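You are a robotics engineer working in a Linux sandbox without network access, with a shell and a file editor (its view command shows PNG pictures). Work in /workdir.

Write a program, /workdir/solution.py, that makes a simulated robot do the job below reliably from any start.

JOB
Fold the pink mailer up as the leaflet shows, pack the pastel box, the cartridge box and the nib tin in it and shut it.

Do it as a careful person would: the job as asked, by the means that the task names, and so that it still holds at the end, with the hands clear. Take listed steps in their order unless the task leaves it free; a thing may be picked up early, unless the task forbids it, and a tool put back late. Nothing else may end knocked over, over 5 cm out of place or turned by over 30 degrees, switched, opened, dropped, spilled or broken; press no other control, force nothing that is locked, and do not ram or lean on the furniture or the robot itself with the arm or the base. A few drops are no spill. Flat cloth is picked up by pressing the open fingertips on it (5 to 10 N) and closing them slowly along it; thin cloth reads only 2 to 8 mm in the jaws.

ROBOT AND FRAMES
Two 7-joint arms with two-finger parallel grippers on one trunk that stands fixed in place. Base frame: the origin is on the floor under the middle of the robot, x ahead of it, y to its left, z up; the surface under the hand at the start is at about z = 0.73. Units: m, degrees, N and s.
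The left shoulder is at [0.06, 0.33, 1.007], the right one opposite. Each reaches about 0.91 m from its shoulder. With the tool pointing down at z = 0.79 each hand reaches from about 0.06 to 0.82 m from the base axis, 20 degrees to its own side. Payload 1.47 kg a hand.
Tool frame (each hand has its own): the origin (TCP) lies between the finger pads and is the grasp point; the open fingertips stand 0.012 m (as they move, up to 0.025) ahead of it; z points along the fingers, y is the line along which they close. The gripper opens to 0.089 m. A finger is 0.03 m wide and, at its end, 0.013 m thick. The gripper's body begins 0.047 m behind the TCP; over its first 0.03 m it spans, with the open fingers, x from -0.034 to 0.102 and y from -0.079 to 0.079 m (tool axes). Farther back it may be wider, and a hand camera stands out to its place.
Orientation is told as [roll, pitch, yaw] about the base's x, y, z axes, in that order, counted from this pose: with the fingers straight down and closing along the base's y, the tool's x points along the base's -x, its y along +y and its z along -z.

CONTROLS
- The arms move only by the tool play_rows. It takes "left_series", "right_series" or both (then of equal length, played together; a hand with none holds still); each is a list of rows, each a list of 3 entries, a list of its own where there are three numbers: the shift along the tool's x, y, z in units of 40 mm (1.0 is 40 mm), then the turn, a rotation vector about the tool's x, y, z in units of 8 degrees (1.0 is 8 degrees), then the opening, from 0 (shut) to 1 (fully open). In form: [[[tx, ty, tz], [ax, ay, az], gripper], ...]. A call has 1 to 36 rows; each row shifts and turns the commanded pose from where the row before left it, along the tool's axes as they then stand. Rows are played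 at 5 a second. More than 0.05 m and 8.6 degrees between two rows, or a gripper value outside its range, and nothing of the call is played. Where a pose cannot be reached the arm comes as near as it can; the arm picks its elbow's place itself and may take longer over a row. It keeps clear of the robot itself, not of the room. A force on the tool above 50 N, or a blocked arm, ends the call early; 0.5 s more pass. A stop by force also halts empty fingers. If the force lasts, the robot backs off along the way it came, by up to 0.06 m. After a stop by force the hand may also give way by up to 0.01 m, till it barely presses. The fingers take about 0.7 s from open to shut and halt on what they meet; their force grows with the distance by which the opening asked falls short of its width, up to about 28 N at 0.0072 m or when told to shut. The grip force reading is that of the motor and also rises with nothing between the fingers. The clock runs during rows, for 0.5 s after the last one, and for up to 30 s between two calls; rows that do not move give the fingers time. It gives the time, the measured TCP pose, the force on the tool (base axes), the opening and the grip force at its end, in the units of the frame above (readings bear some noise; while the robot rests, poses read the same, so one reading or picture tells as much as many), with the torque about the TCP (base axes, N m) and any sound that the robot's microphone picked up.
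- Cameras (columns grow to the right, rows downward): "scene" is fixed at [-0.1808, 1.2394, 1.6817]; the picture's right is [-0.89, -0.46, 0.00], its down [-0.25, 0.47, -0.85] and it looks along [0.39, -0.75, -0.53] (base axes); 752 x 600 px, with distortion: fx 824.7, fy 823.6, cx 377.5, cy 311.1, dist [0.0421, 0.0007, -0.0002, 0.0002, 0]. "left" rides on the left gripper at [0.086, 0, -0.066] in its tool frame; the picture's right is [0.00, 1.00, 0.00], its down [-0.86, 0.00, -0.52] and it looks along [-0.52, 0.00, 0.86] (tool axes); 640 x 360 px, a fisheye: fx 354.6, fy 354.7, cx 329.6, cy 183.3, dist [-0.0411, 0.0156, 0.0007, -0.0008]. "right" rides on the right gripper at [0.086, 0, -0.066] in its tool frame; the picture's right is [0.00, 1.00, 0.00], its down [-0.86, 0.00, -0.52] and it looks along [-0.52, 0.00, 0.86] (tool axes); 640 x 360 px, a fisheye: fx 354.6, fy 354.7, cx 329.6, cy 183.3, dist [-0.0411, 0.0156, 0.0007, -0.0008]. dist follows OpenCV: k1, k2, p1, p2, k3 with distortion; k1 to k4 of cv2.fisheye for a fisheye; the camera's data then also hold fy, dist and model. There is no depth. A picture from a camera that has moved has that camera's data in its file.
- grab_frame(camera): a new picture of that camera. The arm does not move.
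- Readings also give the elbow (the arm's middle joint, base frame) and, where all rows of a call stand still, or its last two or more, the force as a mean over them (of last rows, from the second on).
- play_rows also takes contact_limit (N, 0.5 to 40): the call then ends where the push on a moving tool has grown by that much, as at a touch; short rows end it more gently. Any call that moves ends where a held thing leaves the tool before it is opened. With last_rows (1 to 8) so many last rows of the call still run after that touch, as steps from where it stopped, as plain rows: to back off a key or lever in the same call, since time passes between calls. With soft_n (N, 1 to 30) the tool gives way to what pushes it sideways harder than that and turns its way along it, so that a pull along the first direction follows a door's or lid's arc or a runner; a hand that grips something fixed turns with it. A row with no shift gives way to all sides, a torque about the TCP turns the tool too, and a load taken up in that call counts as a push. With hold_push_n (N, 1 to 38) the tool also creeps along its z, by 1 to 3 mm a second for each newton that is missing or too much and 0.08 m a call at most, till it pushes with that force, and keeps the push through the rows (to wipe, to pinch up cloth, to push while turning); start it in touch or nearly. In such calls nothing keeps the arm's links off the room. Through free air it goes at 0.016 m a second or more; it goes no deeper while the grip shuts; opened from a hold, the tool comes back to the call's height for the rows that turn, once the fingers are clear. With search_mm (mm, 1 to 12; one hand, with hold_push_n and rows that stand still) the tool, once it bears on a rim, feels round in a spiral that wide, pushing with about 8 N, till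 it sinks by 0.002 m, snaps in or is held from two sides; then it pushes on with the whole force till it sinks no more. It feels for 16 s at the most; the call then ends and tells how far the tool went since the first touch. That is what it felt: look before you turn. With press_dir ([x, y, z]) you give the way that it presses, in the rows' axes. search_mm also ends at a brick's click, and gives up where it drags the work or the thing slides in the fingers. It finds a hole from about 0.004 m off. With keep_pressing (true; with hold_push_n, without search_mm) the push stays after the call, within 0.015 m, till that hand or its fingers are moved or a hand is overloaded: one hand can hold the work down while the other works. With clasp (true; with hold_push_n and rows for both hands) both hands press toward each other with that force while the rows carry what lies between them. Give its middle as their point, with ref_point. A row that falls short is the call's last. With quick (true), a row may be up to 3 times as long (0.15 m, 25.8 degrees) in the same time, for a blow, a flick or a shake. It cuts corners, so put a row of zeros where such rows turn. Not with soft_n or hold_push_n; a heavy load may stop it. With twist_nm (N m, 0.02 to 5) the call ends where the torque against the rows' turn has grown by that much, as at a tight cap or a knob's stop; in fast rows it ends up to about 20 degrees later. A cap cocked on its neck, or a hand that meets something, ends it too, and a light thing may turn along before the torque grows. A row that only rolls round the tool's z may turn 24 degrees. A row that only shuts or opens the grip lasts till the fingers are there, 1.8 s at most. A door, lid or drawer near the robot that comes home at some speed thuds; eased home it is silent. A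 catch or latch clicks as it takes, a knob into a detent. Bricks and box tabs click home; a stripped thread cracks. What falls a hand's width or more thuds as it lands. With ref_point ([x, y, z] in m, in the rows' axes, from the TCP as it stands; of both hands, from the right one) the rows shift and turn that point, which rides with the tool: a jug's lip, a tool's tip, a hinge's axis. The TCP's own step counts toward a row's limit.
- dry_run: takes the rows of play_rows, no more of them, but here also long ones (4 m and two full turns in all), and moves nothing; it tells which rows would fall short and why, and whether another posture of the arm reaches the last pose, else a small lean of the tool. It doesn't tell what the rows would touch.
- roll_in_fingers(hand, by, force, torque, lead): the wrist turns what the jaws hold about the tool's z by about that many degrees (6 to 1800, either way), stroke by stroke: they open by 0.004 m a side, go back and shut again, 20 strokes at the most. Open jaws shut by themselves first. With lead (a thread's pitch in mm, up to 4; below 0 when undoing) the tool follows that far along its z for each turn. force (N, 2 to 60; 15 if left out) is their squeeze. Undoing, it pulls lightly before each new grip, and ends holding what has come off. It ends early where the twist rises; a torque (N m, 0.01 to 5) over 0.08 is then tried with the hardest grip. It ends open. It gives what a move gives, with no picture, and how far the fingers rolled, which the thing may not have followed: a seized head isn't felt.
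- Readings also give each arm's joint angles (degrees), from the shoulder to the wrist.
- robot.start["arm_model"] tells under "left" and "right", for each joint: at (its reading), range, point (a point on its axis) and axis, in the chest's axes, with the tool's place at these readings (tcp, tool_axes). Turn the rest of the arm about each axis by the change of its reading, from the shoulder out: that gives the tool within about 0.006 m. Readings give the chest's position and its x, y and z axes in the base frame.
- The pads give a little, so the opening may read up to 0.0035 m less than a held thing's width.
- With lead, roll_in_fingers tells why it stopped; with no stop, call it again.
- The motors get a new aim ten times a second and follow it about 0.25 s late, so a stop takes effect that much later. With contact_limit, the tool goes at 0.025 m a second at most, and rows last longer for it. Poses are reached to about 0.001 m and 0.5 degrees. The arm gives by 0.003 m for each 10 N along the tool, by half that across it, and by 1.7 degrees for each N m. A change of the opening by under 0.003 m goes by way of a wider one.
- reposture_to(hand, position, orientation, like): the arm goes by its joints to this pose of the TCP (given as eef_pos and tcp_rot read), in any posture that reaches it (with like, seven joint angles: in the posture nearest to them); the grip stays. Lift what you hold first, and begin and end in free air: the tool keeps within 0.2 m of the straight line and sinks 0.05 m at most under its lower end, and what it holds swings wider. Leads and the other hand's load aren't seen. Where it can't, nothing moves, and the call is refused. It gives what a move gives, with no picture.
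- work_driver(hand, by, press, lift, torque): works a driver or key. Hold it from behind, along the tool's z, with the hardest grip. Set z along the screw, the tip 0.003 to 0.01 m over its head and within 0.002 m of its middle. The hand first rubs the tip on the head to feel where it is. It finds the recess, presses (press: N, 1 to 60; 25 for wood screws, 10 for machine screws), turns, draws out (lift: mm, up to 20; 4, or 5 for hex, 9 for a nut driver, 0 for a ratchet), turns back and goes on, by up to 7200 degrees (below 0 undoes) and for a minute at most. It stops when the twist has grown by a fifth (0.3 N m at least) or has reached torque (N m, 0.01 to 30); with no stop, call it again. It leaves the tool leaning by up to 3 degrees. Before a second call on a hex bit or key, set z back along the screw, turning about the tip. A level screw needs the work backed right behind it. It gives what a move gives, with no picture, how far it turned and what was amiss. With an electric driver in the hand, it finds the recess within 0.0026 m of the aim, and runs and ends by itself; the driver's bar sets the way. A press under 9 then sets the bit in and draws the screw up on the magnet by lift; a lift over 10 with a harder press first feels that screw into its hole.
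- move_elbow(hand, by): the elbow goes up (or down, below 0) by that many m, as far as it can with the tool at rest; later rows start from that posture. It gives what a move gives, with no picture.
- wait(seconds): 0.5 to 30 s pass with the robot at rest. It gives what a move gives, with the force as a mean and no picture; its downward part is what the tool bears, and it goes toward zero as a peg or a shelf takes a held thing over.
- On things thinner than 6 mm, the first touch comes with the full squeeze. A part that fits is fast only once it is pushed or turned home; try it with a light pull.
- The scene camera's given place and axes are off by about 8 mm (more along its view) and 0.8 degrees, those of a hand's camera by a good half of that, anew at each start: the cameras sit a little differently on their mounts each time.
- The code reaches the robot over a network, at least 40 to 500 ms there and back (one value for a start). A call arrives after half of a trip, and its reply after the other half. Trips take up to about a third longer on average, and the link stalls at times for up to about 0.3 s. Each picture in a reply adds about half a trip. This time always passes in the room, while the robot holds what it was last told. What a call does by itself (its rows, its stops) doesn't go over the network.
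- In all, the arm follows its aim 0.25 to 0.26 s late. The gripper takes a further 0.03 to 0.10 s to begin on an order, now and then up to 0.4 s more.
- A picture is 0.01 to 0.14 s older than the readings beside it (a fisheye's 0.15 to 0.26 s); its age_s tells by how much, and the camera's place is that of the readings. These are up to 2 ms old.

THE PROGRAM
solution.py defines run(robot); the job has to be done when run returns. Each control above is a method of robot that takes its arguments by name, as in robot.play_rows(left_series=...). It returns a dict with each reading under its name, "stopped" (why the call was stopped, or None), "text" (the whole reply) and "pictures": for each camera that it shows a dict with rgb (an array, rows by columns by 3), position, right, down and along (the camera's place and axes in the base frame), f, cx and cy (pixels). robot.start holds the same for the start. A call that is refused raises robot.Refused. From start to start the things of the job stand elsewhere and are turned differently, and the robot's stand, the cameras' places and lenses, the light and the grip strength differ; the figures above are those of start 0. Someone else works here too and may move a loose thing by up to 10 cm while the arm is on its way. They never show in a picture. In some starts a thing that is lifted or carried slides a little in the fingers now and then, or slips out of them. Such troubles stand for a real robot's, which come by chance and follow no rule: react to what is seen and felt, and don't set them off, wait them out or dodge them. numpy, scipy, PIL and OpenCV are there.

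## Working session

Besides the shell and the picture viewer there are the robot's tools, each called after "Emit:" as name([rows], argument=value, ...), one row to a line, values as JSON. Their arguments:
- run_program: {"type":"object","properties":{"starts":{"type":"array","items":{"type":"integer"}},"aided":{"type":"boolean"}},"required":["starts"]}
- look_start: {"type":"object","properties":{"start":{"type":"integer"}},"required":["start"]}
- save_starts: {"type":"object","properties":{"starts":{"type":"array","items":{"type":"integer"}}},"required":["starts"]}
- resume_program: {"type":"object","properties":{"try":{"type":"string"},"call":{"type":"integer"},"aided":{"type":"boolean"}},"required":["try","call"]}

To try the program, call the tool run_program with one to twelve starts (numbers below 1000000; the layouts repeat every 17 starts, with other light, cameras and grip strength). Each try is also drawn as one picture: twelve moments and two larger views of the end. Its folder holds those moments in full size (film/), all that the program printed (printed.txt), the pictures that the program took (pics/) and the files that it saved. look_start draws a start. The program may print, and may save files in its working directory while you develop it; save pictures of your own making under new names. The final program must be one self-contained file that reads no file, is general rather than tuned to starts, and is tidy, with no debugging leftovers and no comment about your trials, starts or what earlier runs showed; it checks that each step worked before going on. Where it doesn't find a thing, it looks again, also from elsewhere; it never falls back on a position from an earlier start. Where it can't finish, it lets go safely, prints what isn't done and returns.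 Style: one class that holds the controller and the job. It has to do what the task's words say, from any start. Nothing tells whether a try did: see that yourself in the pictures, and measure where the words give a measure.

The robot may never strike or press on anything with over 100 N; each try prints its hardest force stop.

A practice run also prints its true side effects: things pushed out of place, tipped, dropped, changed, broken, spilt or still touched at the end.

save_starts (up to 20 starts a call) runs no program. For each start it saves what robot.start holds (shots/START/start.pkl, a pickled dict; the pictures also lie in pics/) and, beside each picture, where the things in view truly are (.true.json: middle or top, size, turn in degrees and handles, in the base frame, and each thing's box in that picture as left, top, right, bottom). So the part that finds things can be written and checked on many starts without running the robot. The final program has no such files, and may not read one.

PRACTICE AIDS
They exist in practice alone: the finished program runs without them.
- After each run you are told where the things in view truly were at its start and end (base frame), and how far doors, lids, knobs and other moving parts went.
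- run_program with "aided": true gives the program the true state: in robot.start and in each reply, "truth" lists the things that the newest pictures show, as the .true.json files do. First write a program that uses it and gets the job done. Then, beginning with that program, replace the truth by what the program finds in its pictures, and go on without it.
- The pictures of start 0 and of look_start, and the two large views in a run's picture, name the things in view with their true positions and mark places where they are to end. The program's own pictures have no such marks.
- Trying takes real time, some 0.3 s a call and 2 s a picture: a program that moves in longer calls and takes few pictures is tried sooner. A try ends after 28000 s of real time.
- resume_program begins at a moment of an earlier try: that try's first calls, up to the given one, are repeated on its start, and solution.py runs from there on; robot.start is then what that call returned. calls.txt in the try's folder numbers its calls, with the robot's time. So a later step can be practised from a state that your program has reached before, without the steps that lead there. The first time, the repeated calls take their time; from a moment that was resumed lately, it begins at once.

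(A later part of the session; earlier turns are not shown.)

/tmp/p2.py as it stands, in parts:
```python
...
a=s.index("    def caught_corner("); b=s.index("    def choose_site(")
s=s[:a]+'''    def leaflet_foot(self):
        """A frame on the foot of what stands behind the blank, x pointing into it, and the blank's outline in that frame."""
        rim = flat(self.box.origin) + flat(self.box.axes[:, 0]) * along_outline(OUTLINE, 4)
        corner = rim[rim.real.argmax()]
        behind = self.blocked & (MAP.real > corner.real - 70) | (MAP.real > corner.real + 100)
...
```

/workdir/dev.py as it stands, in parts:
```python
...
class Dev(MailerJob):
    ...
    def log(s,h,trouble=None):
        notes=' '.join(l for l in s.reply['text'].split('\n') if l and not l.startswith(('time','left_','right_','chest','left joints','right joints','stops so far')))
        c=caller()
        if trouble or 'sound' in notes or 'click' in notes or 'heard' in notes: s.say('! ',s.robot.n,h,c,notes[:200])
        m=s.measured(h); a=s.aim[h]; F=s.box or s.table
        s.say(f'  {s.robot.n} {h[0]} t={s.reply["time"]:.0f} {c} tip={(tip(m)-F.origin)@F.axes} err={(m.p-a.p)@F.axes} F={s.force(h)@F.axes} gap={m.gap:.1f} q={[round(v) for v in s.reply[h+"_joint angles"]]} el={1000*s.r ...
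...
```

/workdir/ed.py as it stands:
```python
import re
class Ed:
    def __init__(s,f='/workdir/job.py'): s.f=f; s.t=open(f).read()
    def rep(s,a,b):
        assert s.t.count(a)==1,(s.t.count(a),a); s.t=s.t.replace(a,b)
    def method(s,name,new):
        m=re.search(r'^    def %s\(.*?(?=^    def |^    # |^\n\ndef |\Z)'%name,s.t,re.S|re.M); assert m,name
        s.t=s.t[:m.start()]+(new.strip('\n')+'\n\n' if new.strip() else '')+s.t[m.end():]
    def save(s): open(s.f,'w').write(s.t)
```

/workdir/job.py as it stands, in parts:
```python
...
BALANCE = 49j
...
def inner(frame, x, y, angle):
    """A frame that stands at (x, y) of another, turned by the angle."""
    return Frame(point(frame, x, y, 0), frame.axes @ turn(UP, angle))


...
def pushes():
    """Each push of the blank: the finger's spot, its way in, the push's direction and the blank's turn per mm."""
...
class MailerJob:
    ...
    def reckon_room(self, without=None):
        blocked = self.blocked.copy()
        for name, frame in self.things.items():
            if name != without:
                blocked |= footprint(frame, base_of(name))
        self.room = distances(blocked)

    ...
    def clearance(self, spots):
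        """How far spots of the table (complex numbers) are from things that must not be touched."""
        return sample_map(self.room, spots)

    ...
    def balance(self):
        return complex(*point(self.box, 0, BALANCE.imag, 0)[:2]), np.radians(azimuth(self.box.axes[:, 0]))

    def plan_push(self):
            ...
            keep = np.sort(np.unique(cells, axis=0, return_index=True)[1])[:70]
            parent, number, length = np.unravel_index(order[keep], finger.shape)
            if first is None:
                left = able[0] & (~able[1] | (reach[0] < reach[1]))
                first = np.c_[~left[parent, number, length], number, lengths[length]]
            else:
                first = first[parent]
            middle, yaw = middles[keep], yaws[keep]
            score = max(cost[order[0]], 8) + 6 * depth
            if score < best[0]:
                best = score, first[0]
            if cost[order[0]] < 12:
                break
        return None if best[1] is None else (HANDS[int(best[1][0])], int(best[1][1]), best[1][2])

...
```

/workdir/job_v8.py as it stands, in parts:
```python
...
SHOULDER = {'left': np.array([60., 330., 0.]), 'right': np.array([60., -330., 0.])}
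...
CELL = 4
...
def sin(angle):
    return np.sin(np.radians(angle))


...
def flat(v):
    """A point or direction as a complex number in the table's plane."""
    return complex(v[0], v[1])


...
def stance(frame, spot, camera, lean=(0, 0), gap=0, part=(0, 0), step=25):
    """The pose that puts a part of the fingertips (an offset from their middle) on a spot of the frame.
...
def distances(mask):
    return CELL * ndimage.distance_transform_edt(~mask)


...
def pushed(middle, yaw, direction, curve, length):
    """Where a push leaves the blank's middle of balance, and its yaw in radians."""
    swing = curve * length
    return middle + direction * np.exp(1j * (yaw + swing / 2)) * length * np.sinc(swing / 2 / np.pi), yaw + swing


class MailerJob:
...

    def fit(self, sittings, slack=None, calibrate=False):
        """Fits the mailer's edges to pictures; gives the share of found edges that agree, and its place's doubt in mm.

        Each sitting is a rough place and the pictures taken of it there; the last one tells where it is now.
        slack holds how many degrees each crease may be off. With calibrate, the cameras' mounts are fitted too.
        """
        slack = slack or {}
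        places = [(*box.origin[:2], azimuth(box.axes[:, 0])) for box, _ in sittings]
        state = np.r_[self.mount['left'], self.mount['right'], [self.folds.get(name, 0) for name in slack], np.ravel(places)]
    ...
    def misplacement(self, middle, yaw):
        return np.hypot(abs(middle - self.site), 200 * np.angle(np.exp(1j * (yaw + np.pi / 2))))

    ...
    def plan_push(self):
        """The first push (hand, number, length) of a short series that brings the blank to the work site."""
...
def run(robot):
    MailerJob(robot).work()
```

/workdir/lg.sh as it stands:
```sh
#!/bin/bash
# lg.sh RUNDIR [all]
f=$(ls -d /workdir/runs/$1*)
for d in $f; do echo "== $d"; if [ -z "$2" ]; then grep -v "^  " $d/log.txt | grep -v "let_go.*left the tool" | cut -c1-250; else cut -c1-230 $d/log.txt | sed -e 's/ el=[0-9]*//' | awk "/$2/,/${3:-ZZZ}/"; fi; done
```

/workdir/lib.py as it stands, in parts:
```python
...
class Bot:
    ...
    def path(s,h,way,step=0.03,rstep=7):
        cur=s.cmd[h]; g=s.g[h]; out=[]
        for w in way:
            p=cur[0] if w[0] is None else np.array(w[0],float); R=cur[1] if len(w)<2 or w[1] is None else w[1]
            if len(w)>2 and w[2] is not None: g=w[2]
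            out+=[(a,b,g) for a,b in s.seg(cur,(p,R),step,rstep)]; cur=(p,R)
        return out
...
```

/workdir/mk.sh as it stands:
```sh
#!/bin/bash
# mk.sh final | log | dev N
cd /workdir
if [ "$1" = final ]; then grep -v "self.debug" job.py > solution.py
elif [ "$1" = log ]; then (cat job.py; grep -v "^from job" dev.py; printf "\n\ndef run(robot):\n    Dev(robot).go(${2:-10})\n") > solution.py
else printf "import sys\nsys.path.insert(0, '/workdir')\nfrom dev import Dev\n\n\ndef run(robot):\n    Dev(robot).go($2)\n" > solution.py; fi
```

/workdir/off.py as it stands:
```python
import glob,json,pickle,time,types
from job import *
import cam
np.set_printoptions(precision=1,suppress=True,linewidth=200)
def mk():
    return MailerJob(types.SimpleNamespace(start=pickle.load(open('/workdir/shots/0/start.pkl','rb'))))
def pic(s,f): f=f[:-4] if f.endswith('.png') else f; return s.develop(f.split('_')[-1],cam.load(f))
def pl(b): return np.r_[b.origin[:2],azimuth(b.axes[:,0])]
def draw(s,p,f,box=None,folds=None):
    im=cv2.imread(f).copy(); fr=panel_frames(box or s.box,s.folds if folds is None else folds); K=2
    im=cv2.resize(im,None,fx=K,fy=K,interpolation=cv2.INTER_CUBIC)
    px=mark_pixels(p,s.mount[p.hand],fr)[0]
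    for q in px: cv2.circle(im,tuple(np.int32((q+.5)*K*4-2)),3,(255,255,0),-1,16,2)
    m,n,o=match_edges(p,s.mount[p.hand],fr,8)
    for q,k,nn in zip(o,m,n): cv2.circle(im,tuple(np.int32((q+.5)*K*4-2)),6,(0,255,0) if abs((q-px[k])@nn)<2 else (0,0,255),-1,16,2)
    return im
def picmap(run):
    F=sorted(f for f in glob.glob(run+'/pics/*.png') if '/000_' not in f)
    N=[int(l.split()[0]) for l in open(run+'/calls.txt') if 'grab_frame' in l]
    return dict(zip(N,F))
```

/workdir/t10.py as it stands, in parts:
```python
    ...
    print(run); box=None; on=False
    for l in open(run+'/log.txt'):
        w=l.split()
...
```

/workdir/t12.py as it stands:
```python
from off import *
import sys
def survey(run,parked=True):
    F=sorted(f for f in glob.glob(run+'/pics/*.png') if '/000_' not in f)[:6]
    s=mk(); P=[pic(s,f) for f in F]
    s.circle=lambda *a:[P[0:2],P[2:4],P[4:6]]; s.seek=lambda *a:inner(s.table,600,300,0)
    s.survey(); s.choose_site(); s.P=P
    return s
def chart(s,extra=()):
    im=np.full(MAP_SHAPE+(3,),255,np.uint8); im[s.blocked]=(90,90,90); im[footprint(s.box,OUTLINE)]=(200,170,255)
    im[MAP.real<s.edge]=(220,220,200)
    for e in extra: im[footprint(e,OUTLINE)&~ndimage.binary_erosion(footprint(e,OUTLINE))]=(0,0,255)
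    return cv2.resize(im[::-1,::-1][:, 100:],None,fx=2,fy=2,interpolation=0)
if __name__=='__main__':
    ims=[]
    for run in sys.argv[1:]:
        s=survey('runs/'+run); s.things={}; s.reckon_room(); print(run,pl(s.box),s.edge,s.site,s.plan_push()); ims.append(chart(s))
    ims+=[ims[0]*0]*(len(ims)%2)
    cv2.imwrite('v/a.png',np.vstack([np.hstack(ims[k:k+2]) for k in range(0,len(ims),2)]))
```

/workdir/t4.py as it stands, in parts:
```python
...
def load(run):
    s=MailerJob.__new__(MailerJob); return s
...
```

```bash
cd /workdir; cat > t13.py <<'EOF'
from t12 import *
import inspect,textwrap,job
src=textwrap.dedent(inspect.getsource(MailerJob.plan_push))
src=src.replace("        score = max(","        print('   depth',depth,len(order),'cost %.0f'%cost[order[0]],first[0])\n        score = max(")
ns={}; exec(src,job.__dict__,ns)
s=survey('runs/137_start86'); s.things={}; s.reckon_room()
for p in ([636.6,-342.4,-170.2],[634.7,-350.9,-165.2],[638.3,-369.7,-156.8]):
    s.box=inner(s.table,*p); print(p); t=time.time(); ns['plan_push'](s); print(time.time()-t)
s.box=inner(s.table,636.6,-342.4,-170.2)
sp,inw,d,c=pushes(); m,y=s.balance()
seen=set()
for k in range(len(sp)):
    if sp[k] in seen: continue
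    seen.add(sp[k]); f=m+np.exp(1j*y)*(sp[k]-BALANCE-14*inw[k]); f2=m+np.exp(1j*y)*(sp[k]-BALANCE)
    print(k,sp[k],np.round(f),'clear',round(s.clearance(np.array(f))),round(s.clearance(np.array(f2))),'reach',round(abs(f-(60-330j))),'dir',round(np.angle(inw[k]*np.exp(1j*y),True)))
EOF
python3 t13.py
```

```text
[636.6, -342.4, -170.2]
   depth 1 6 cost 399 [ 1. 74.  8.]
   depth 2 11 cost 396 [ 1. 74.  8.]
   depth 3 26 cost 384 [ 1. 74.  8.]
   depth 4 130 cost 287 [ 1. 74.  8.]
   depth 5 442 cost 218 [ 1. 74.  8.]
   depth 6 10245 cost 74 [ 1. 74.  8.]
   depth 7 38607 cost 6 [ 1. 74.  8.]
1.273338794708252
[634.7, -350.9, -165.2]
   depth 1 5 cost 406 [ 1. 12.  8.]
   depth 2 3 cost 406 [ 1. 12.  8.]
0.020711183547973633
[638.3, -369.7, -156.8]
   depth 1 22 cost 386 [ 1. 35. 16.]
   depth 2 41 cost 386 [ 1. 31.  8.]
   depth 3 22 cost 389 [ 1. 31.  8.]
   depth 4 40 cost 386 [ 1. 31.  8.]
   depth 5 19 cost 389 [ 1. 31.  8.]
   depth 6 40 cost 386 [ 1. 31.  8.]
   depth 7 19 cost 389 [ 1. 31.  8.]
0.09078741073608398
0 (145+57.3j) (495-435j) clear 88 101 reach 448 dir 55
1 (-145+57.3j) (801-382j) clear 37 48 reach 743 dir 145
18 (145-57.3j) (473-303j) clear 220 212 reach 413 dir -35
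19 (-145-57.3j) (778-250j) clear 68 76 reach 722 dir -125
36 (112+108j) (531-471j) clear 64 69 reach 491 dir 12
37 (-112+108j) (779-428j) clear 79 91 reach 726 dir -172
54 (92.3+198.8j) (570-564j) clear 0 4 reach 561 dir 46
55 (-92.3+198.8j) (774-529j) clear 56 69 reach 741 dir 154
68 (183+51.5j) (466-438j) clear 84 96 reach 421 dir 96
69 (-183+51.5j) (829-376j) clear 8 12 reach 770 dir 104
74 (183-51.5j) (444-309j) clear 212 200 reach 385 dir -76
75 (-183-51.5j) (807-247j) clear 40 36 reach 751 dir -84
80 (45-110.8j) (571-227j) clear 277 272 reach 521 dir -80
81 (-45-110.8j) (660-212j) clear 192 186 reach 611 dir -80
86 (30+254.8j) (653-612j) clear 24 40 reach 657 dir 100
87 (-30+254.8j) (712-602j) clear 39 51 reach 706 dir 100
92 (218.5+28j) (412-410j) clear 112 116 reach 361 dir 10
93 (-218.5+28j) (870-330j) clear 8 0 reach 810 dir -170
98 (218.5-28j) (403-354j) clear 169 172 reach 344 dir 10
99 (-218.5-28j) (861-275j) clear 0 0 reach 803 dir -170
```

```bash
cd /workdir; cat > /tmp/e.py <<'EOF'
import sys; sys.path.insert(0,'/workdir')
from ed import Ed
e=Ed()
e.rep('''        self.room = distances(blocked)

''','''        self.room = np.where(blocked, CELL - distances(~blocked), distances(blocked))

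''')
e.rep("(r > 240) & (r < 700), -1)","(r > 240) & (r < 750), -1)")
e.rep('''        poses = [stance(self.table, (z.real, z.imag, 0), camera) for z, camera in zip(track, cameras)]
''','''        back = flat(SHOULDER[hand]) - track
        leans = np.degrees(max(0, abs(back).max() - 690) / 295) * back / abs(back)
        poses = [stance(self.table, (z.real, z.imag, 13 * sin(abs(lean))), camera, (lean.real, lean.imag))
                 for z, camera, lean in zip(track, cameras, leans)]
''')
e.save()
EOF
python3 /tmp/e.py; cat > t14.py <<'EOF'
from t12 import *
import importlib,os,re
from multiprocessing import Pool
import job_v8
def runs():
    R={}
    for r in sorted(glob.glob('runs/1[2-9][0-9]_*')):
        n=int(r.split('start')[1])
        if n%17 in (3,5,16) or not os.path.exists(r+'/log.txt') or not open(r+'/log.txt').read().count('calibrate') or '125'<r[5:8]<'128': continue
        R.setdefault(n%17,[]).append(r)
    return [r for k in sorted(R) for r in R[k][-(3 if k==1 else 1):]]
def one(run):
    try: s=survey(run)
    except Exception as e: return run,repr(e)
    s.things={}; b0=s.box; out=[]
    for C in (job_v8.MailerJob,MailerJob):
        res=[]
        for seed in range(4):
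            g=np.random.default_rng(seed); s.box=inner(b0,*g.normal(0,1.5,2),g.normal(0,.4)); C.reckon_room(s); far=0; worst=99
            for n in range(25):
                if s.misplacement(*s.balance())<14: break
                p=C.plan_push(s)
                if not p: n=99; break
                sp,inw,d,c=(v[p[1]] for v in pushes()); m,y=s.balance(); far+=abs(m+np.exp(1j*y)*(sp-BALANCE)-flat(SHOULDER[p[0]]))>700
                m,y=pushed(m,y,d*np.exp(1j*g.normal(0,.06)),c*g.normal(1,.15),p[2]+g.normal(0,2.5))
                o=m-BALANCE*np.exp(1j*y); s.box=inner(s.table,o.real,o.imag,np.degrees(y))
            res.append((n,int(far)))
        out.append(res)
    return run,int(run.split('start')[1])%17,*out
if __name__=='__main__':
    with Pool(2) as P:
        for r in P.imap(one,runs()): print(*r,flush=True)
EOF
nproc; time python3 t14.py
```

```text
2
runs/137_start85 0 [(1, 0), (2, 0), (2, 0), (2, 0)] [(1, 0), (2, 0), (2, 0), (2, 0)]
runs/132_start69 1 [(9, 0), (6, 0), (6, 0), (99, 0)] [(4, 1), (3, 1), (2, 1), (4, 1)]
runs/134_start69 1 [(9, 0), (7, 0), (6, 0), (99, 0)] [(4, 1), (3, 1), (2, 1), (4, 1)]
runs/137_start86 1 [(9, 0), (99, 0), (6, 0), (9, 0)] [(4, 1), (3, 1), (2, 1), (3, 2)]
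runs/134_start70 2 [(4, 0), (3, 0), (3, 0), (4, 0)] [(4, 0), (3, 0), (2, 0), (3, 0)]
runs/132_start72 4 [(2, 0), (2, 0), (3, 0), (2, 0)] [(2, 0), (2, 0), (3, 1), (2, 0)]
runs/130_start57 6 [(4, 0), (3, 0), (4, 0), (3, 0)] [(3, 0), (4, 0), (4, 0), (3, 0)]
runs/132_start75 7 [(3, 0), (3, 0), (3, 0), (3, 0)] [(3, 0), (3, 0), (3, 0), (3, 0)]
runs/129_start59 8 [(2, 0), (3, 0), (2, 0), (2, 0)] [(2, 0), (3, 0), (2, 0), (2, 0)]
runs/131_start60 9 [(1, 0), (2, 0), (2, 0), (1, 0)] [(1, 0), (2, 0), (2, 0), (1, 0)]
runs/137_start78 10 [(2, 0), (2, 0), (3, 0), (2, 0)] [(2, 0), (2, 0), (3, 0), (2, 0)]
runs/131_start62 11 [(3, 0), (2, 0), (3, 0), (4, 0)] [(3, 0), (2, 0), (3, 0), (3, 1)]
runs/134_start80 12 [(2, 0), (2, 0), (2, 0), (2, 0)] [(2, 0), (2, 0), (2, 0), (2, 0)]
runs/134_start81 13 [(3, 0), (4, 0), (3, 0), (3, 0)] [(3, 0), (4, 0), (3, 0), (3, 0)]
runs/129_start48 14 [(2, 0), (2, 0), (3, 0), (3, 0)] [(2, 0), (2, 0), (3, 0), (3, 0)]
runs/134_start83 15 [(3, 0), (3, 0), (3, 0), (3, 0)] [(3, 0), (3, 0), (3, 0), (3, 0)]
real	2m44.329s
user	4m20.429s
sys	0m49.799s
```

```bash
cd /workdir; ./mk.sh log 1
```

```text
(no output)
```

Emit:
run_program(starts=[86,103], aided=true)

```text
start 86: the program ran to its end; ended at 222 s after 96 calls; force stops 0; side effects: none; picture: runs/138_start86/film.png
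truly, at the start (base frame, m): pink mailer middle [0.638, -0.342, 0.731], turned -170.0 degrees; pastel box middle [0.448, 0.005, 0.739], turned 169.0 degrees; pink mailer inside top [0.639, -0.346, 0.733], turned -170.0 degrees; cartridge box middle [0.75, -0.039, 0.738], turned -73.0 degrees; nib tin middle [0.592, -0.019, 0.738], turned -21.0 degrees; yellow art marker cap middle [0.479, 0.135, 0.74], turned 102.0 degrees; pink mailer right inner wall middle [0.464, -0.372, 0.731], turned to -0.0 degrees (shut 90.0, open 0.0); pink mailer right wall top middle [0.493, -0.367, 0.731], turned to -0.0 degrees (shut 90.0, open 0.0); blue art marker cap middle [0.457, 0.186, 0.74], turned 102.0 degrees; pink mailer right outer wall middle [0.524, -0.362, 0.731], turned to -0.0 degrees (shut 90.0, open 0.0); pink mailer right back ear middle [0.546, -0.434, 0.731], turned to 0.0 degrees (shut 90.0, open 0.0); pink mailer right front ear middle [0.52, -0.286, 0.731], turned to -0.0 degrees (shut 90.0, open 0.0); teal art marker cap middle [0.57, 0.139, 0.74], turned 82.0 degrees; red art marker cap middle [0.467, 0.247, 0.74], turned 87.0 degrees; album spacer middle [0.432, -0.595, 0.747], turned -90.0 degrees; album spacer middle [0.476, -0.595, 0.747], turned -90.0 degrees
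truly, at the end (base frame, m): pink mailer middle [0.457, -0.129, 0.732], turned -92.0 degrees; pastel box middle [0.682, 0.284, 0.739], turned -90.0 degrees; pink mailer inside top [0.461, -0.129, 0.733], turned -92.0 degrees; cartridge box middle [0.69, 0.107, 0.738], turned -90.0 degrees; nib tin middle [0.686, 0.191, 0.738], turned -90.0 degrees; teal art marker cap middle [0.57, 0.139, 0.74], turned 82.0 degrees; pink mailer right back ear middle [0.528, -0.238, 0.732], turned to -0.0 degrees (shut 90.0, open 0.0); pink mailer right lid wing middle [0.605, -0.232, 0.732], turned to 0.1 degrees (shut 90.0, open 0.0); pink mailer left back ear middle [0.536, -0.026, 0.732], turned to 0.1 degrees (shut 90.0, open 0.0); pink mailer left lid wing middle [0.613, -0.039, 0.732], turned to 0.0 degrees (shut 90.0, open 0.0); pink mailer left inner wall middle [0.464, 0.047, 0.732], turned to -0.0 degrees (shut 90.0, open 0.0); pink mailer left wall top middle [0.463, 0.017, 0.732], turned to 0.2 degrees (shut 90.0, open 0.0); yellow art marker cap middle [0.479, 0.135, 0.74], turned 102.0 degrees; pink mailer right inner wall middle [0.45, -0.306, 0.732], turned to -0.0 degrees (shut 90.0, open 0.0); pink mailer right wall top middle [0.451, -0.276, 0.732], turned to -0.0 degrees (shut 90.0, open 0.0); pink mailer left outer wall middle [0.462, -0.013, 0.732], turned to -0.0 degrees (shut 90.0, open 0.0)
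truly, parts that move: pink mailer right inner wall turns from 90 (shut) to 0 (open) degrees: -0 at the start, -0 to -0 on the way, -0 at the end; pink mailer right wall top turns from 90 (shut) to 0 (open) degrees: -0 at the start, -0 to -0 on the way, -0 at the end; pink mailer right outer wall turns from 90 (shut) to 0 (open) degrees: -0 at the start, -0 to -0 on the way, 0 at the end; pink mailer right back ear turns from 90 (shut) to 0 (open) degrees: 0 at the start, -0.1 to 0 on the way, -0 at the end; pink mailer right front ear turns from 90 (shut) to 0 (open) degrees: -0 at the start, -0 to -0 on the way, 0 at the end; pink mailer front wall turns from 90 (shut) to 0 (open) degrees: 0 at the start, 0 to 0 on the way, -0 at the end; pink mailer left front ear turns from 90 (shut) to 0 (open) degrees: -0 at the start, -0 to -0 on the way, 0 at the end; pink mailer left inner wall turns from 90 (shut) to 0 (open) degrees: -0 at the start, -0 to -0 on the way, -0 at the end
DONE 1

start 103: the program ran to its end; ended at 212 s after 95 calls; force stops 0; side effects: none; picture: runs/138_start103/film.png
truly, at the start (base frame, m): pink mailer middle [0.638, -0.341, 0.731], turned -170.0 degrees; pastel box middle [0.448, 0.005, 0.739], turned 169.0 degrees; pink mailer inside top [0.639, -0.345, 0.733], turned -170.0 degrees; cartridge box middle [0.75, -0.038, 0.738], turned -73.0 degrees; nib tin middle [0.592, -0.019, 0.738], turned -21.0 degrees; yellow art marker cap middle [0.478, 0.136, 0.74], turned 102.0 degrees; teal art marker cap middle [0.57, 0.139, 0.74], turned 82.0 degrees; blue art marker cap middle [0.457, 0.186, 0.74], turned 102.0 degrees; orange art marker cap middle [0.586, 0.191, 0.74], turned 89.0 degrees; red art marker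 cap middle [0.467, 0.247, 0.74], turned 87.0 degrees; purple art marker cap middle [0.58, 0.242, 0.74], turned 98.0 degrees; pink art marker cap middle [0.456, 0.292, 0.74], turned 103.0 degrees; green art marker cap middle [0.579, 0.296, 0.74], turned 80.0 degrees; pink mailer right inner wall middle [0.464, -0.372, 0.731], turned to -0.0 degrees (shut 90.0, open 0.0); pink mailer right front ear middle [0.52, -0.286, 0.731], turned to -0.0 degrees (shut 90.0, open 0.0); pink mailer right wall top middle [0.493, -0.367, 0.731], turned to -0.0 degrees (shut 90.0, open 0.0)
truly, at the end (base frame, m): pink mailer middle [0.461, -0.115, 0.732], turned -91.0 degrees; pastel box middle [0.682, 0.283, 0.739], turned 90.0 degrees; pink mailer inside top [0.465, -0.115, 0.733], turned -91.0 degrees; cartridge box middle [0.69, 0.11, 0.738], turned -90.0 degrees; nib tin middle [0.685, 0.195, 0.738], turned -90.0 degrees; pink mailer left back ear middle [0.537, -0.01, 0.732], turned to 0.1 degrees (shut 90.0, open 0.0); teal art marker cap middle [0.57, 0.139, 0.74], turned 82.0 degrees; pink mailer left lid wing middle [0.614, -0.02, 0.732], turned to 0.0 degrees (shut 90.0, open 0.0); pink mailer right back ear middle [0.535, -0.222, 0.732], turned to -0.0 degrees (shut 90.0, open 0.0); pink mailer right lid wing middle [0.612, -0.214, 0.732], turned to 0.2 degrees (shut 90.0, open 0.0); pink mailer right inner wall middle [0.459, -0.292, 0.732], turned to -0.0 degrees (shut 90.0, open 0.0); pink mailer left inner wall middle [0.463, 0.062, 0.732], turned to -0.0 degrees (shut 90.0, open 0.0); pink mailer left wall top middle [0.462, 0.032, 0.732], turned to 0.2 degrees (shut 90.0, open 0.0); pink mailer right wall top middle [0.459, -0.262, 0.732], turned to -0.0 degrees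 (shut 90.0, open 0.0); yellow art marker cap middle [0.478, 0.136, 0.74], turned 102.0 degrees; pink mailer left outer wall middle [0.462, 0.001, 0.732], turned to -0.0 degrees (shut 90.0, open 0.0)
truly, parts that move: pink mailer right inner wall turns from 90 (shut) to 0 (open) degrees: -0 at the start, -0 to -0 on the way, -0 at the end; pink mailer right front ear turns from 90 (shut) to 0 (open) degrees: -0 at the start, -0 to -0 on the way, 0 at the end; pink mailer right wall top turns from 90 (shut) to 0 (open) degrees: -0 at the start, -0 to -0 on the way, -0 at the end; pink mailer right outer wall turns from 90 (shut) to 0 (open) degrees: -0 at the start, -0 to -0 on the way, 0 at the end; pink mailer right back ear turns from 90 (shut) to 0 (open) degrees: 0 at the start, -0.1 to 0 on the way, -0 at the end; pink mailer right lid wing turns from 90 (shut) to 0 (open) degrees: 0 at the start, 0 to 0.2 on the way, 0.2 at the end; pink mailer front wall turns from 90 (shut) to 0 (open) degrees: 0 at the start, 0 to 0 on the way, -0 at the end; pink mailer left front ear turns from 90 (shut) to 0 (open) degrees: -0 at the start, -0 to -0 on the way, 0 at the end
DONE 1
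```

```bash
cd /workdir; ./lg.sh 138 | grep -v "THING\|INHAND"; grep -h "push_blank" runs/138_start86/log.txt | cut -c1-170 | head -24
```

```text
== /workdir/runs/138_start103
SEE 15 r calibrate:601<survey:620 [ 637.  -341.9 -170.2] err [ 0.9  0.5 -0.3] q=1.00/0.7 
PUSH ('right', 17, np.float64(128.0)) [ 511.3 -298.8  -98.7]
SEE 64 r track_blank:901<place_blank:894 [ 505.1 -299.  -100. ] err [-0.1 -0.8 -0.1] q=0.99/0.2 
PUSH ('right', 48, np.float64(182.0)) [ 452.  -131.1  -92.6]
SEE 72 r track_blank:901<place_blank:894 [ 467.7 -147.1  -92.4] err [-0.4 -1.2 -0.1] q=0.99/0.2 
PUSH ('right', 48, np.float64(28.0)) [ 457.6 -121.9  -91.3]
SEE 80 r track_blank:901<place_blank:894 [ 460.1 -114.9  -90.7] err [-0.1 -0.9  0. ] q=1.00/0.2 
SEE 92 r calibrate:601<prepare:1301 [ 460.9 -114.9  -90.7] err [-0.1  0.1 -0.1] q=0.99/0.2 
MARK after prepare [] call 93 t 211.5 wall 274
PEEK 95 end [ 460.8 -115.   -90.6] tilt 0 
== /workdir/runs/138_start86
SEE 12 r calibrate:601<survey:620 [ 636.3 -342.4 -170.2] err [ 1.6  0.5 -0.2] q=0.99/0.7 
PUSH ('right', 17, np.float64(128.0)) [ 510.7 -299.3  -98.7]
SEE 72 r track_blank:901<place_blank:894 [ 506.5 -301.2  -99.5] err [-0.7 -0.9 -0.2] q=0.99/0.2 
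PUSH ('right', 48, np.float64(182.0)) [ 452.  -133.8  -92.1]
SEE 80 r track_blank:901<place_blank:894 [ 456.4 -129.1  -92.4] err [-0.2 -0.6 -0.3] q=0.99/0.2 
SEE 93 r calibrate:601<prepare:1301 [ 456.5 -129.3  -92.3] err [ 0.4 -0.8 -0.1] q=0.99/0.2 
MARK after prepare [] call 94 t 220.5 wall 279
PEEK 96 end [ 457.3 -128.9  -92.2] tilt 0 
  64 r t=134 fly:402<push_blank:971 tip=[-156.    66.8   22.6] err=[-1.1 -0.3  0.3] F=[-0.4 -0.4 -0.3] gap=0.1 q=[-8, 62, 8, 57, -8, 52, 170] el=1100 oF=[ 0.2 -0.1  0.2]
  65 r t=136 push_blank:972<place_blank:893 tip=[-155.6   67.4    2.8] err=[-1.5  0.4  3.5] F=[-0.5 -0.4  4.3] gap=0.1 q=[-8, 63, 7, 57, -8, 50, 170] el=1090 oF=[-0.1 -0.
  66 r t=137 press:461<push_blank:973 tip=[-155.6   67.4    2.8] err=[-1.5  0.4  4.1] F=[ 0.  -0.7  4.3] gap=0.1 q=[-8, 63, 7, 57, -8, 50, 170] el=1090 oF=[-0.2 -0.2  0.1
  67 r t=139 press:461<push_blank:973 tip=[-155.6   67.4    2.7] err=[-1.5  0.4  4.7] F=[ 0.8 -1.1  5.8] gap=0.1 q=[-8, 63, 7, 57, -8, 50, 170] el=1090 oF=[-0.1  0.1 -0.1
  68 r t=147 push_blank:975<place_blank:893 tip=[ -72.7 -123.7    2.7] err=[-2.6  2.2  4.7] F=[-2.3  2.4  6. ] gap=0.1 q=[-3, 42, 16, 98, -20, 32, 147] el=1189 oF=[ 0.5 -
  69 r t=151 push_blank:975<place_blank:893 tip=[  12.5 -181.7    2.1] err=[-4.   1.5  4.1] F=[-2.7  2.7  6.6] gap=0.1 q=[-5, 32, 22, 118, -28, 23, 136] el=1232 oF=[-1.1 
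  70 r t=153 push_blank:980<place_blank:893 tip=[   6.6 -184.7   26.1] err=[-0.5 -0.3 -1. ] F=[0.2 0.7 0.3] gap=0.1 q=[-6, 29, 23, 117, -25, 26, 134] el=1240 oF=[-0.  -0.
  73 r t=163 fly:402<push_blank:971 tip=[126.5 109.4  19. ] err=[ 0.5  0.9 -1. ] F=[ 0.7 -0.5 -0.5] gap=0.0 q=[-41, 35, 32, 110, -26, 43, -75] el=1227 oF=[-0.7 -0.  -0.1]
  74 r t=165 push_blank:972<place_blank:893 tip=[126.2 109.   -0.1] err=[0.2 1.3 2.9] F=[-1.   2.4  4.1] gap=0.0 q=[-40, 37, 30, 110, -28, 40, -74] el=1216 oF=[-0.4 -0.4 
  75 r t=167 press:461<push_blank:973 tip=[126.2 109.   -0.2] err=[0.2 1.3 3.5] F=[-0.4  0.4  5.8] gap=0.0 q=[-40, 37, 30, 110, -28, 40, -74] el=1216 oF=[ 0.1 -0.1 -0.1]
  76 r t=175 push_blank:975<place_blank:893 tip=[-46.8  48.4   1.7] err=[2.7 4.5 5.4] F=[ 5.1  1.8 11.1] gap=0.0 q=[-27, 32, 35, 119, -30, 37, -58] el=1234 oF=[-0.1 -0.3 
  77 r t=176 push_blank:975<place_blank:893 tip=[-56.4  43.9   1.8] err=[2.7 4.2 5.5] F=[ 4.2  3.5 11.5] gap=0.0 q=[-26, 32, 35, 120, -31, 37, -57] el=1235 oF=[0.5 0.5 1.
  78 r t=178 push_blank:980<place_blank:893 tip=[-50.   44.5  26.5] err=[ 0.4 -0.2 -0.3] F=[-0.2 -0.8  0.6] gap=0.0 q=[-29, 28, 38, 120, -27, 39, -60] el=1247 oF=[ 0.1 -0
```

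```bash
cd /workdir; ls -d runs/*_start{3,5,16} | tr '\n' ' '; python3 - <<'EOF'
import cv2,numpy as np
ims=[cv2.imread(f'shots/{n}/pics/000_scene.png') for n in (3,5,16,1)]
cv2.imwrite('v/a.png',np.vstack([np.hstack(ims[:2]),np.hstack(ims[2:])]))
EOF
ls shots/3 shots/3/pics; python3 -c "
import json
for n in (3,5,16):
    for t in json.load(open(f'shots/{n}/pics/000_scene.true.json')):
        if 'leaf' in t['name'] or t['name']=='pink mailer' or 'sheet' in t['name']: print(n,t)
"
```

```text
runs/110_start16 runs/110_start5 runs/111_start16 runs/111_start5 runs/112_start16 runs/112_start5 runs/118_start16 runs/118_start5 runs/119_start16 runs/119_start5 runs/120_start16 runs/120_start3 runs/120_start5 runs/121_start16 runs/122_start16 runs/122_start3 runs/122_start5 runs/123_start16 runs/123_start3 runs/123_start5 runs/125_start16 runs/125_start3 runs/126_start16 runs/126_start3 runs/127_start16 runs/127_start3 runs/127_start5 shots/3:
pics
start.pkl

shots/3/pics:
000_left.json
000_left.png
000_left.true.json
000_right.json
000_right.png
000_right.true.json
000_scene.json
000_scene.png
000_scene.true.jsonTraceback (most recent call last):
  File "<string>", line 5, in <module>
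    if 'leaf' in t['name'] or t['name']=='pink mailer' or 'sheet' in t['name']: print(n,t)
                 ~^^^^^^^^
TypeError: string indices must be integers, not 'str'
```

View /workdir/v/a.png

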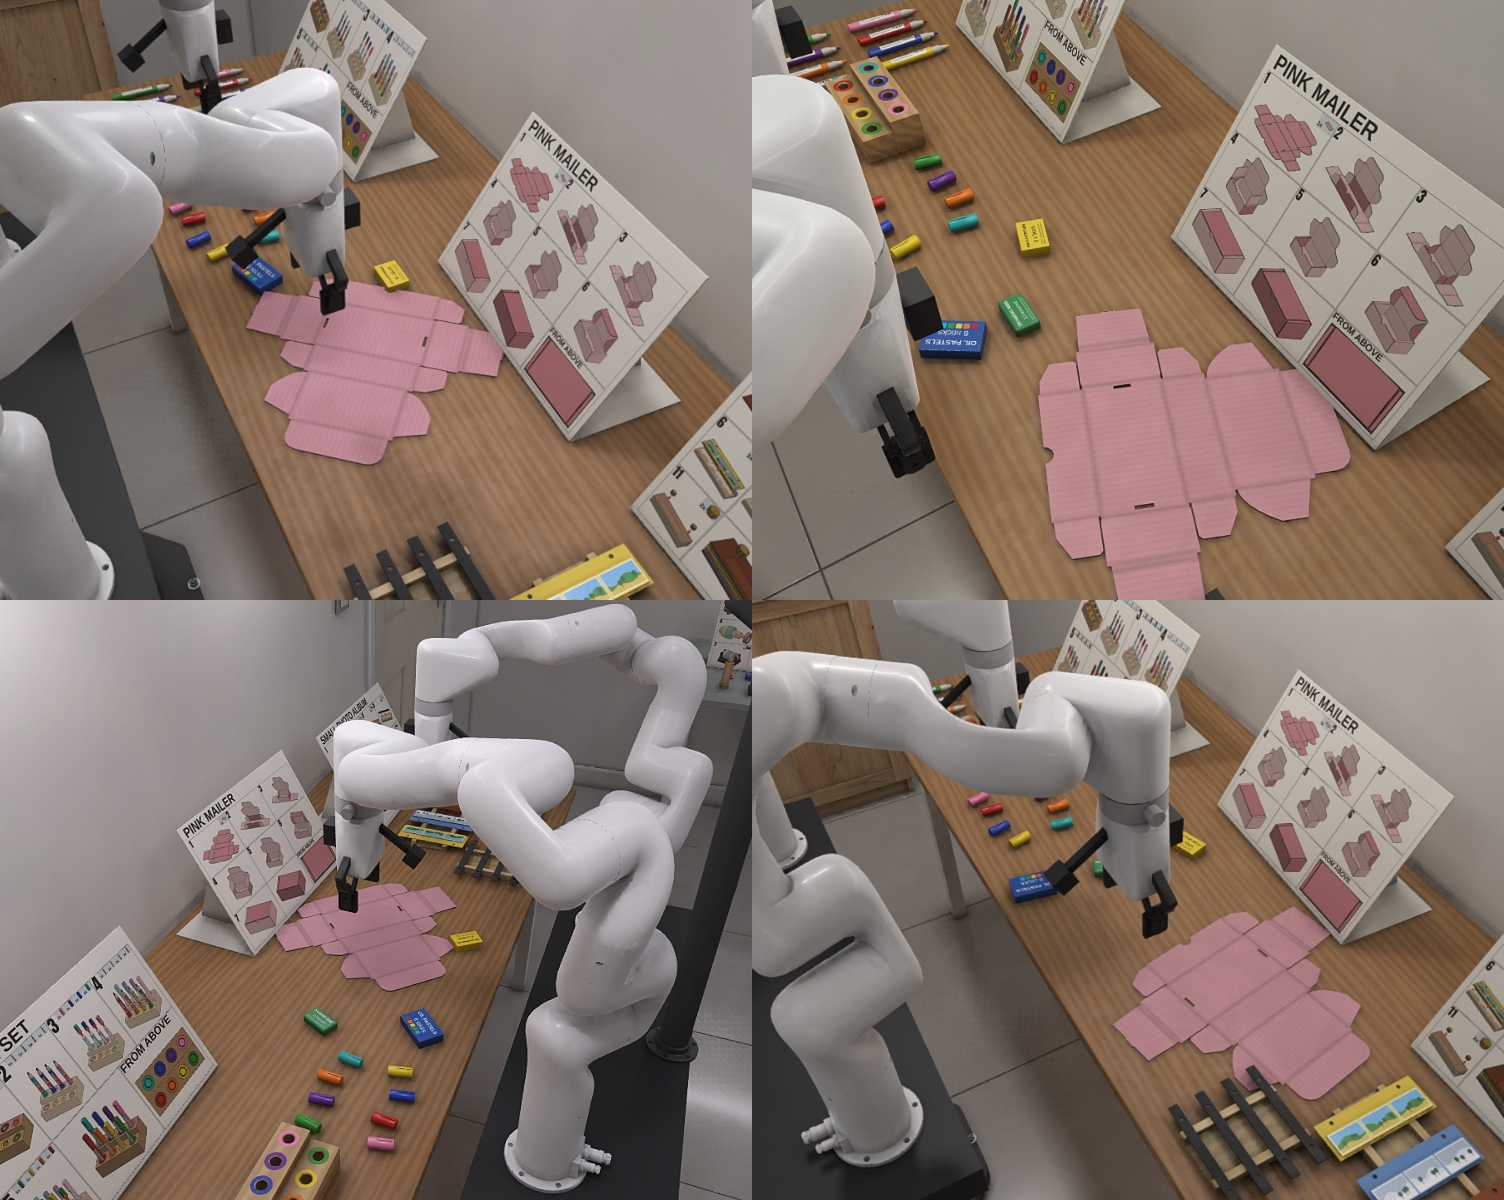

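```bash
cd /workdir; for r in 119_start16 120_start16 121_start16; do echo "=== $r"; sed -n '/class\|def /,$p' runs/$r/solution.py | head -70 | cut -c1-200; cut -c1-170 runs/$r/printed.txt | head -50; done
```

```text
=== 119_start16
def run(robot):
    T(robot).test()
=== 120_start16
def run(robot): T(robot).test()
=== 121_start16
def run(robot): T(robot).test()
restored 0.7 0
```

```bash
cd /workdir; cat runs/121_start16/solution.py; ls -t t*.py | head; for r in 119_start16 121_start16; do echo "=== $r";  grep -v "fly:\|^SEE\|^THING" runs/$r/log.txt | sed -e 's/ q=\[[^]]*\]//; s/ el=[0-9]*//' | cut -c1-170 | tail -42; done
```

```text
import sys; sys.path.insert(0,'/workdir')
from t3 import *
def run(robot): T(robot).test()
t14.py
t13.py
t12.py
t8.py
t10.py
t11.py
t9.py
t7.py
t6.py
t3.py
=== 119_start16
TRUE 3 start t=8.7 [0.561, -0.198, 0.733] 47.0 1 [0.73, 0.735] {'bw': (732, 0.9), 'row': (733, -0.1), 'fw': (734, -0.0), 'riw': (733, 0.8), 'low': (733, -0.2)}
!  5 right  stopped in row 7 (right hand): the force on the tool passed its limit at 50 N (the readings are from after the stop); the commanded pose is now the measured o
  5 r t=15  tip=[ -0.2 100.5   3. ] err=[0. 0. 0.] F=[-0.2 -0.1 -0.1] gap=0.2 oF=[-0.2  0.4  0.1]
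!  6 right  stopped in row 6 (right hand): the force on the tool passed its limit at 50 N (the readings are from after the stop); the commanded pose is now the measured o
  6 r t=17  tip=[-13.6 115.1   3. ] err=[0. 0. 0.] F=[0.3 0.7 0.8] gap=0.2 oF=[ 0.1 -0.1  0.1]
  7 r t=19  tip=[-38.3 142.5   2.6] err=[ 2.4 -1.4  2.6] F=[ 1.5 -2.7  7.4] gap=0.2 oF=[ 1.1 -0.6  0.5]
!  8 right  stopped in row 3 (right hand): the force on the tool passed its limit at 50 N (the readings are from after the stop); the commanded pose is now the measured o
  8 r t=21  tip=[-41.9 144.4   2.8] err=[0. 0. 0.] F=[-3.6  0.5  9.3] gap=0.2 oF=[ 0.1 -0.1 -0.9]
TRUE 10 dragged t=23.6 [0.561, -0.215, 0.733] 48.0 1 [0.73, 0.735] {'bw': (732, 1.1), 'row': (732, -0.0), 'riw': (733, 0.7), 'fw': (734, -0.1)}
  12 r t=30  tip=[  0.9 100.4   3. ] err=[0.8 0.4 3. ] F=[-1.4  2.3  8.1] gap=0.0 oF=[ 0.2 -0.8  0.1]
  13 r t=32  tip=[-17.4 120.8   3. ] err=[ 2.5 -1.5  3. ] F=[ 0.8 -1.8  7.2] gap=0.0 oF=[-0.3 -0.7 -0.2]
  14 r t=34  tip=[-37.7 143.9   2.7] err=[ 2.2 -0.7  2.7] F=[ 0.6 -1.7  5.7] gap=0.0 oF=[ 1.2  0.3 -0.4]
  15 r t=36  tip=[-41.5 145.6  29.7] err=[-1.4  0.9 -0.3] F=[-1.1  0.5  0.8] gap=0.0 oF=[-0.4 -0.9 -0.2]
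TRUE 17 dragged t=38.7 [0.555, -0.23, 0.733] 48.0 1 [0.73, 0.735] {'bw': (732, 1.0), 'row': (733, -0.0), 'riw': (733, 0.5), 'fw': (734, -0.0)}
  19 r t=44  tip=[-69.4 -35.3   5.6] err=[ 0.5 -0.3  0.6] F=[-0.1  0.7 -0.3] gap=0.0 oF=[-1.3  1.  -0.3]
  20 r t=49  tip=[-67.8 -37.7   3. ] err=[ 2.  -2.6 -2. ] F=[-5.2  5.5 27. ] gap=0.0 oF=[ 0.1 -0.  -0. ]
  21 r t=51  tip=[-71.8 -31.2  17.2] err=[ -1.7   3.7 -12.8] F=[-0.4  0.3 -0.3] gap=0.0 oF=[ 0.2 -0.1 -0.1]
TRUE 23 pressed t=53.7 [0.561, -0.238, 0.733] 51.0 1 [0.73, 0.735] {'bw': (732, 1.1), 'row': (733, 0.0), 'fw': (734, -0.4), 'riw': (733, 0.5), 'low': (733, -0.2)}
  25 r t=59  tip=[-70.7 -34.9   2.9] err=[-0.7  0.  -2.1] F=[-5.1  6.7 28.9] gap=0.0 oF=[ 0.5 -0.2 -0.6]
  26 r t=64  tip=[-68.9 -36.2   2.7] err=[ 1.1 -1.1 -2.3] F=[-4.4  7.5 30.9] gap=0.0 oF=[ 0.  -0.1  0.1]
  27 r t=66  tip=[-72.3 -31.2  12.9] err=[ -2.2   3.7 -17.1] F=[-0.7 -0.8 -0.1] gap=0.0 oF=[ 0.3 -0.2 -0.1]
TRUE 29 pressed t=68.7 [0.561, -0.239, 0.733] 52.0 1 [0.73, 0.735] {'bw': (732, 1.1), 'row': (733, -0.1), 'fw': (734, -0.4), 'riw': (733, 0.6), 'low': (733, -0.1)}
=== 121_start16
TRUE  [ 567.2 -219.7   46.9] (736.8370637559888-101.2419061045224j) [0.73, 0.735] None
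!  18 left hold:388 stopped in row 8 (left hand): the force on the tool passed its limit at 50 N (the readings are from after the stop); the commanded pose is now the mea
  18 l t=43 hold:388 tip=[-54.  229.8   8.7] err=[0. 0. 0.] F=[-0.2  0.9  0.7] gap=0.0 oF=[ 0.2  0.2 -0.3]
  19 l t=44 hold:392 tip=[-53.7 227.9   7.5] err=[ 0.3 -1.9  4.8] F=[ 2.2  5.2 11.9] gap=0.0 oF=[ 0.8 -0.7 -0.2]
  20 l t=46 hold:392 tip=[-54.1 227.7   7.2] err=[-0.7 -3.4 10.4] F=[ 0.4  6.5 19.7] gap=0.0 oF=[-0.1  0.2 -0.3]
  21 l t=49  tip=[-54.5 225.4   6.7] err=[-1.1 -5.7 10. ] F=[ 2.8 14.3 33.2] gap=0.0 oF=[ 0.1 -0.1  0.1]
TRUE  [ 571.8 -225.8   47.2] (740.8162063618661-106.45999541194702j) [0.73, 0.735] None
  25 r t=57  tip=[174.6 -13.4  20.7] err=[-0.6  0.3  0.8] F=[-0.2  0.8 -0.4] gap=0.0 oF=[ 3.4 15.9 37.6]
  26 r t=60  tip=[194.4 -30.4  20.4] err=[-1.2  5.2  0.5] F=[-7.3  7.9  4.2] gap=0.0 oF=[ 4.2  7.1 32.9]
  27 r t=62 press:406 tip=[196.9 -31.3  20.3] err=[-0.7  6.4  0.4] F=[-8.8  9.5  4.6] gap=0.0 oF=[ 3.4  6.5 35.8]
  28 r t=64 press:406 tip=[198.9 -32.   20.3] err=[-0.7  7.9  0.4] F=[-9.8 10.1  5.3] gap=0.0 oF=[ 4.   5.4 36.1]
  29 r t=65 press:406 tip=[200.7 -32.7  20.2] err=[-0.3  8.7  0.3] F=[-9.5 10.5  5.2] gap=0.0 oF=[ 4.   4.1 36.7]
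  30 r t=71  tip=[202.8 -36.1  21.5] err=[1.7 5.4 1.5] F=[-4.6  7.8  3.4] gap=0.0 oF=[ 3.7  4.5 38.1]
TRUE 0 [ 584.2 -230.8   48.2] (751.276697112554-108.70678688450974j) [0.73, 0.736] ([0.829, -0.192, 0.863], -93.0, 0)
  33 r t=74 press:406 tip=[198.7 -28.5  21.7] err=[0.9 5.9 1.7] F=[-4.8  7.1  4.6] gap=0.0 oF=[ 4.8  4.5 38.2]
  34 r t=76 press:406 tip=[199.8 -29.4  21.5] err=[0.  7.2 1.5] F=[-8.9 10.4  7.4] gap=0.0 oF=[ 4.8  3.4 38. ]
  35 r t=78 press:406 tip=[201.5 -30.5  21.7] err=[0.4 7.6 1.7] F=[-6.1  9.4  5.5] gap=0.0 oF=[ 5.1  2.6 38.4]
  36 r t=84  tip=[202.1 -33.6  21.7] err=[0.9 4.6 1.7] F=[-4.2  7.1  4.7] gap=0.0 oF=[ 5.5  2.4 38.1]
TRUE 1 [ 588.6 -235.2   48. ] (756.1451498856344-113.74064941393185j) [0.73, 0.735] ([0.834, -0.195, 0.863], -95.0, 0)
  39 r t=86 press:406 tip=[203.3 -28.3  21.3] err=[-0.3  5.1  1.3] F=[-4.9  6.2  4.1] gap=0.0 oF=[ 4.8  2.8 37.4]
  40 r t=88 press:406 tip=[204.2 -31.6  21.5] err=[-1.4  4.1  1.5] F=[-6.4  7.3  4.7] gap=0.0 oF=[ 5.   3.3 37.9]
  41 r t=90 press:406 tip=[205.8 -36.2  21.6] err=[-1.1  1.1  1.6] F=[-3.6  2.2  2.8] gap=0.0 oF=[ 4.6  3.7 37.9]
  42 r t=96  tip=[206.5 -37.2  19.9] err=[-0.5  0.1 -0.1] F=[-0.7  0.8  1.2] gap=0.0 oF=[ 4.5  3.7 37.9]
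TRUE 2 [ 610.3 -255.9   50.6] (772.0296044836352-126.9023062504973j) [0.73, 0.735] ([0.853, -0.198, 0.863], -90.0, 0)
  45 r t=99 press:406 tip=[208.5 -17.7  19.7] err=[-0.6  1.4 -0.3] F=[-2.6  3.2  2. ] gap=0.0 oF=[ 4.6  3.4 38. ]
  46 r t=101 press:406 tip=[208.7 -18.2  19.3] err=[-2.3  3.2 -0.6] F=[-7.7  6.8  4.1] gap=0.0 oF=[ 4.4  3.2 37.6]
  47 r t=102 press:406 tip=[208.8 -18.3  19.3] err=[-3.5  4.6 -0.6] F=[-10.6   8.5   5.2] gap=0.0 oF=[ 4.6  3.3 37.3]
  48 r t=108  tip=[208.9 -18.2  19.3] err=[-3.3  4.8 -0.6] F=[-10.5   8.9   5.2] gap=0.0 oF=[ 4.4  3.2 37.3]
TRUE 3 [ 610.  -255.6   48.8] (775.643512235514-131.55037054327283j) [0.73, 0.735] ([0.854, -0.198, 0.863], -90.0, 0)
  51 r t=111 press:406 tip=[209.4 -12.2  19.3] err=[-5.3  6.8 -0.5] F=[-16.7  12.6   7. ] gap=0.0 oF=[ 4.5  3.  37.4]
  52 r t=113 press:406 tip=[209.5 -12.3  19.4] err=[-7.1  8.9 -0.4] F=[-23.1  17.3  10. ] gap=0.0 oF=[ 4.6  2.8 37.2]
  53 r t=119  tip=[209.7 -12.1  19.4] err=[-6.9  9.1 -0.4] F=[-22.8  17.2   9.7] gap=0.0 oF=[ 4.3  2.8 36.9]
TRUE 4 [ 609.6 -256.    48.2] (776.5887933599724-133.80030338540138j) [0.73, 0.735] ([0.854, -0.198, 0.863], -90.0, 0)
  56 r t=126  tip=[210.9  -9.5  19.2] err=[-6.5  9.4 -0.6] F=[-22.8  17.1   9.8] gap=0.0 oF=[ 4.2  2.7 36.9]
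TRUE 5 [ 609.3 -256.1   47.8] (777.0913219332654-134.97014290375586j) [0.73, 0.735] ([0.854, -0.197, 0.863], -90.0, 0)
  59 r t=129 press:406 tip=[211.4  -8.2  19.1] err=[-8.4 11.6 -0.6] F=[-27.5  21.2  11.7] gap=0.0 oF=[ 4.3  3.2 38.1]
  60 r t=135  tip=[211.5  -8.   19.2] err=[-8.2 11.7 -0.5] F=[-27.2  20.7  11.7] gap=0.0 oF=[ 4.   3.9 38.8]
TRUE 6 [ 608.8 -256.3   47. ] (778.3267174038255-137.63557019094196j) [0.73, 0.735] ([0.854, -0.197, 0.863], -90.0, 0)
```

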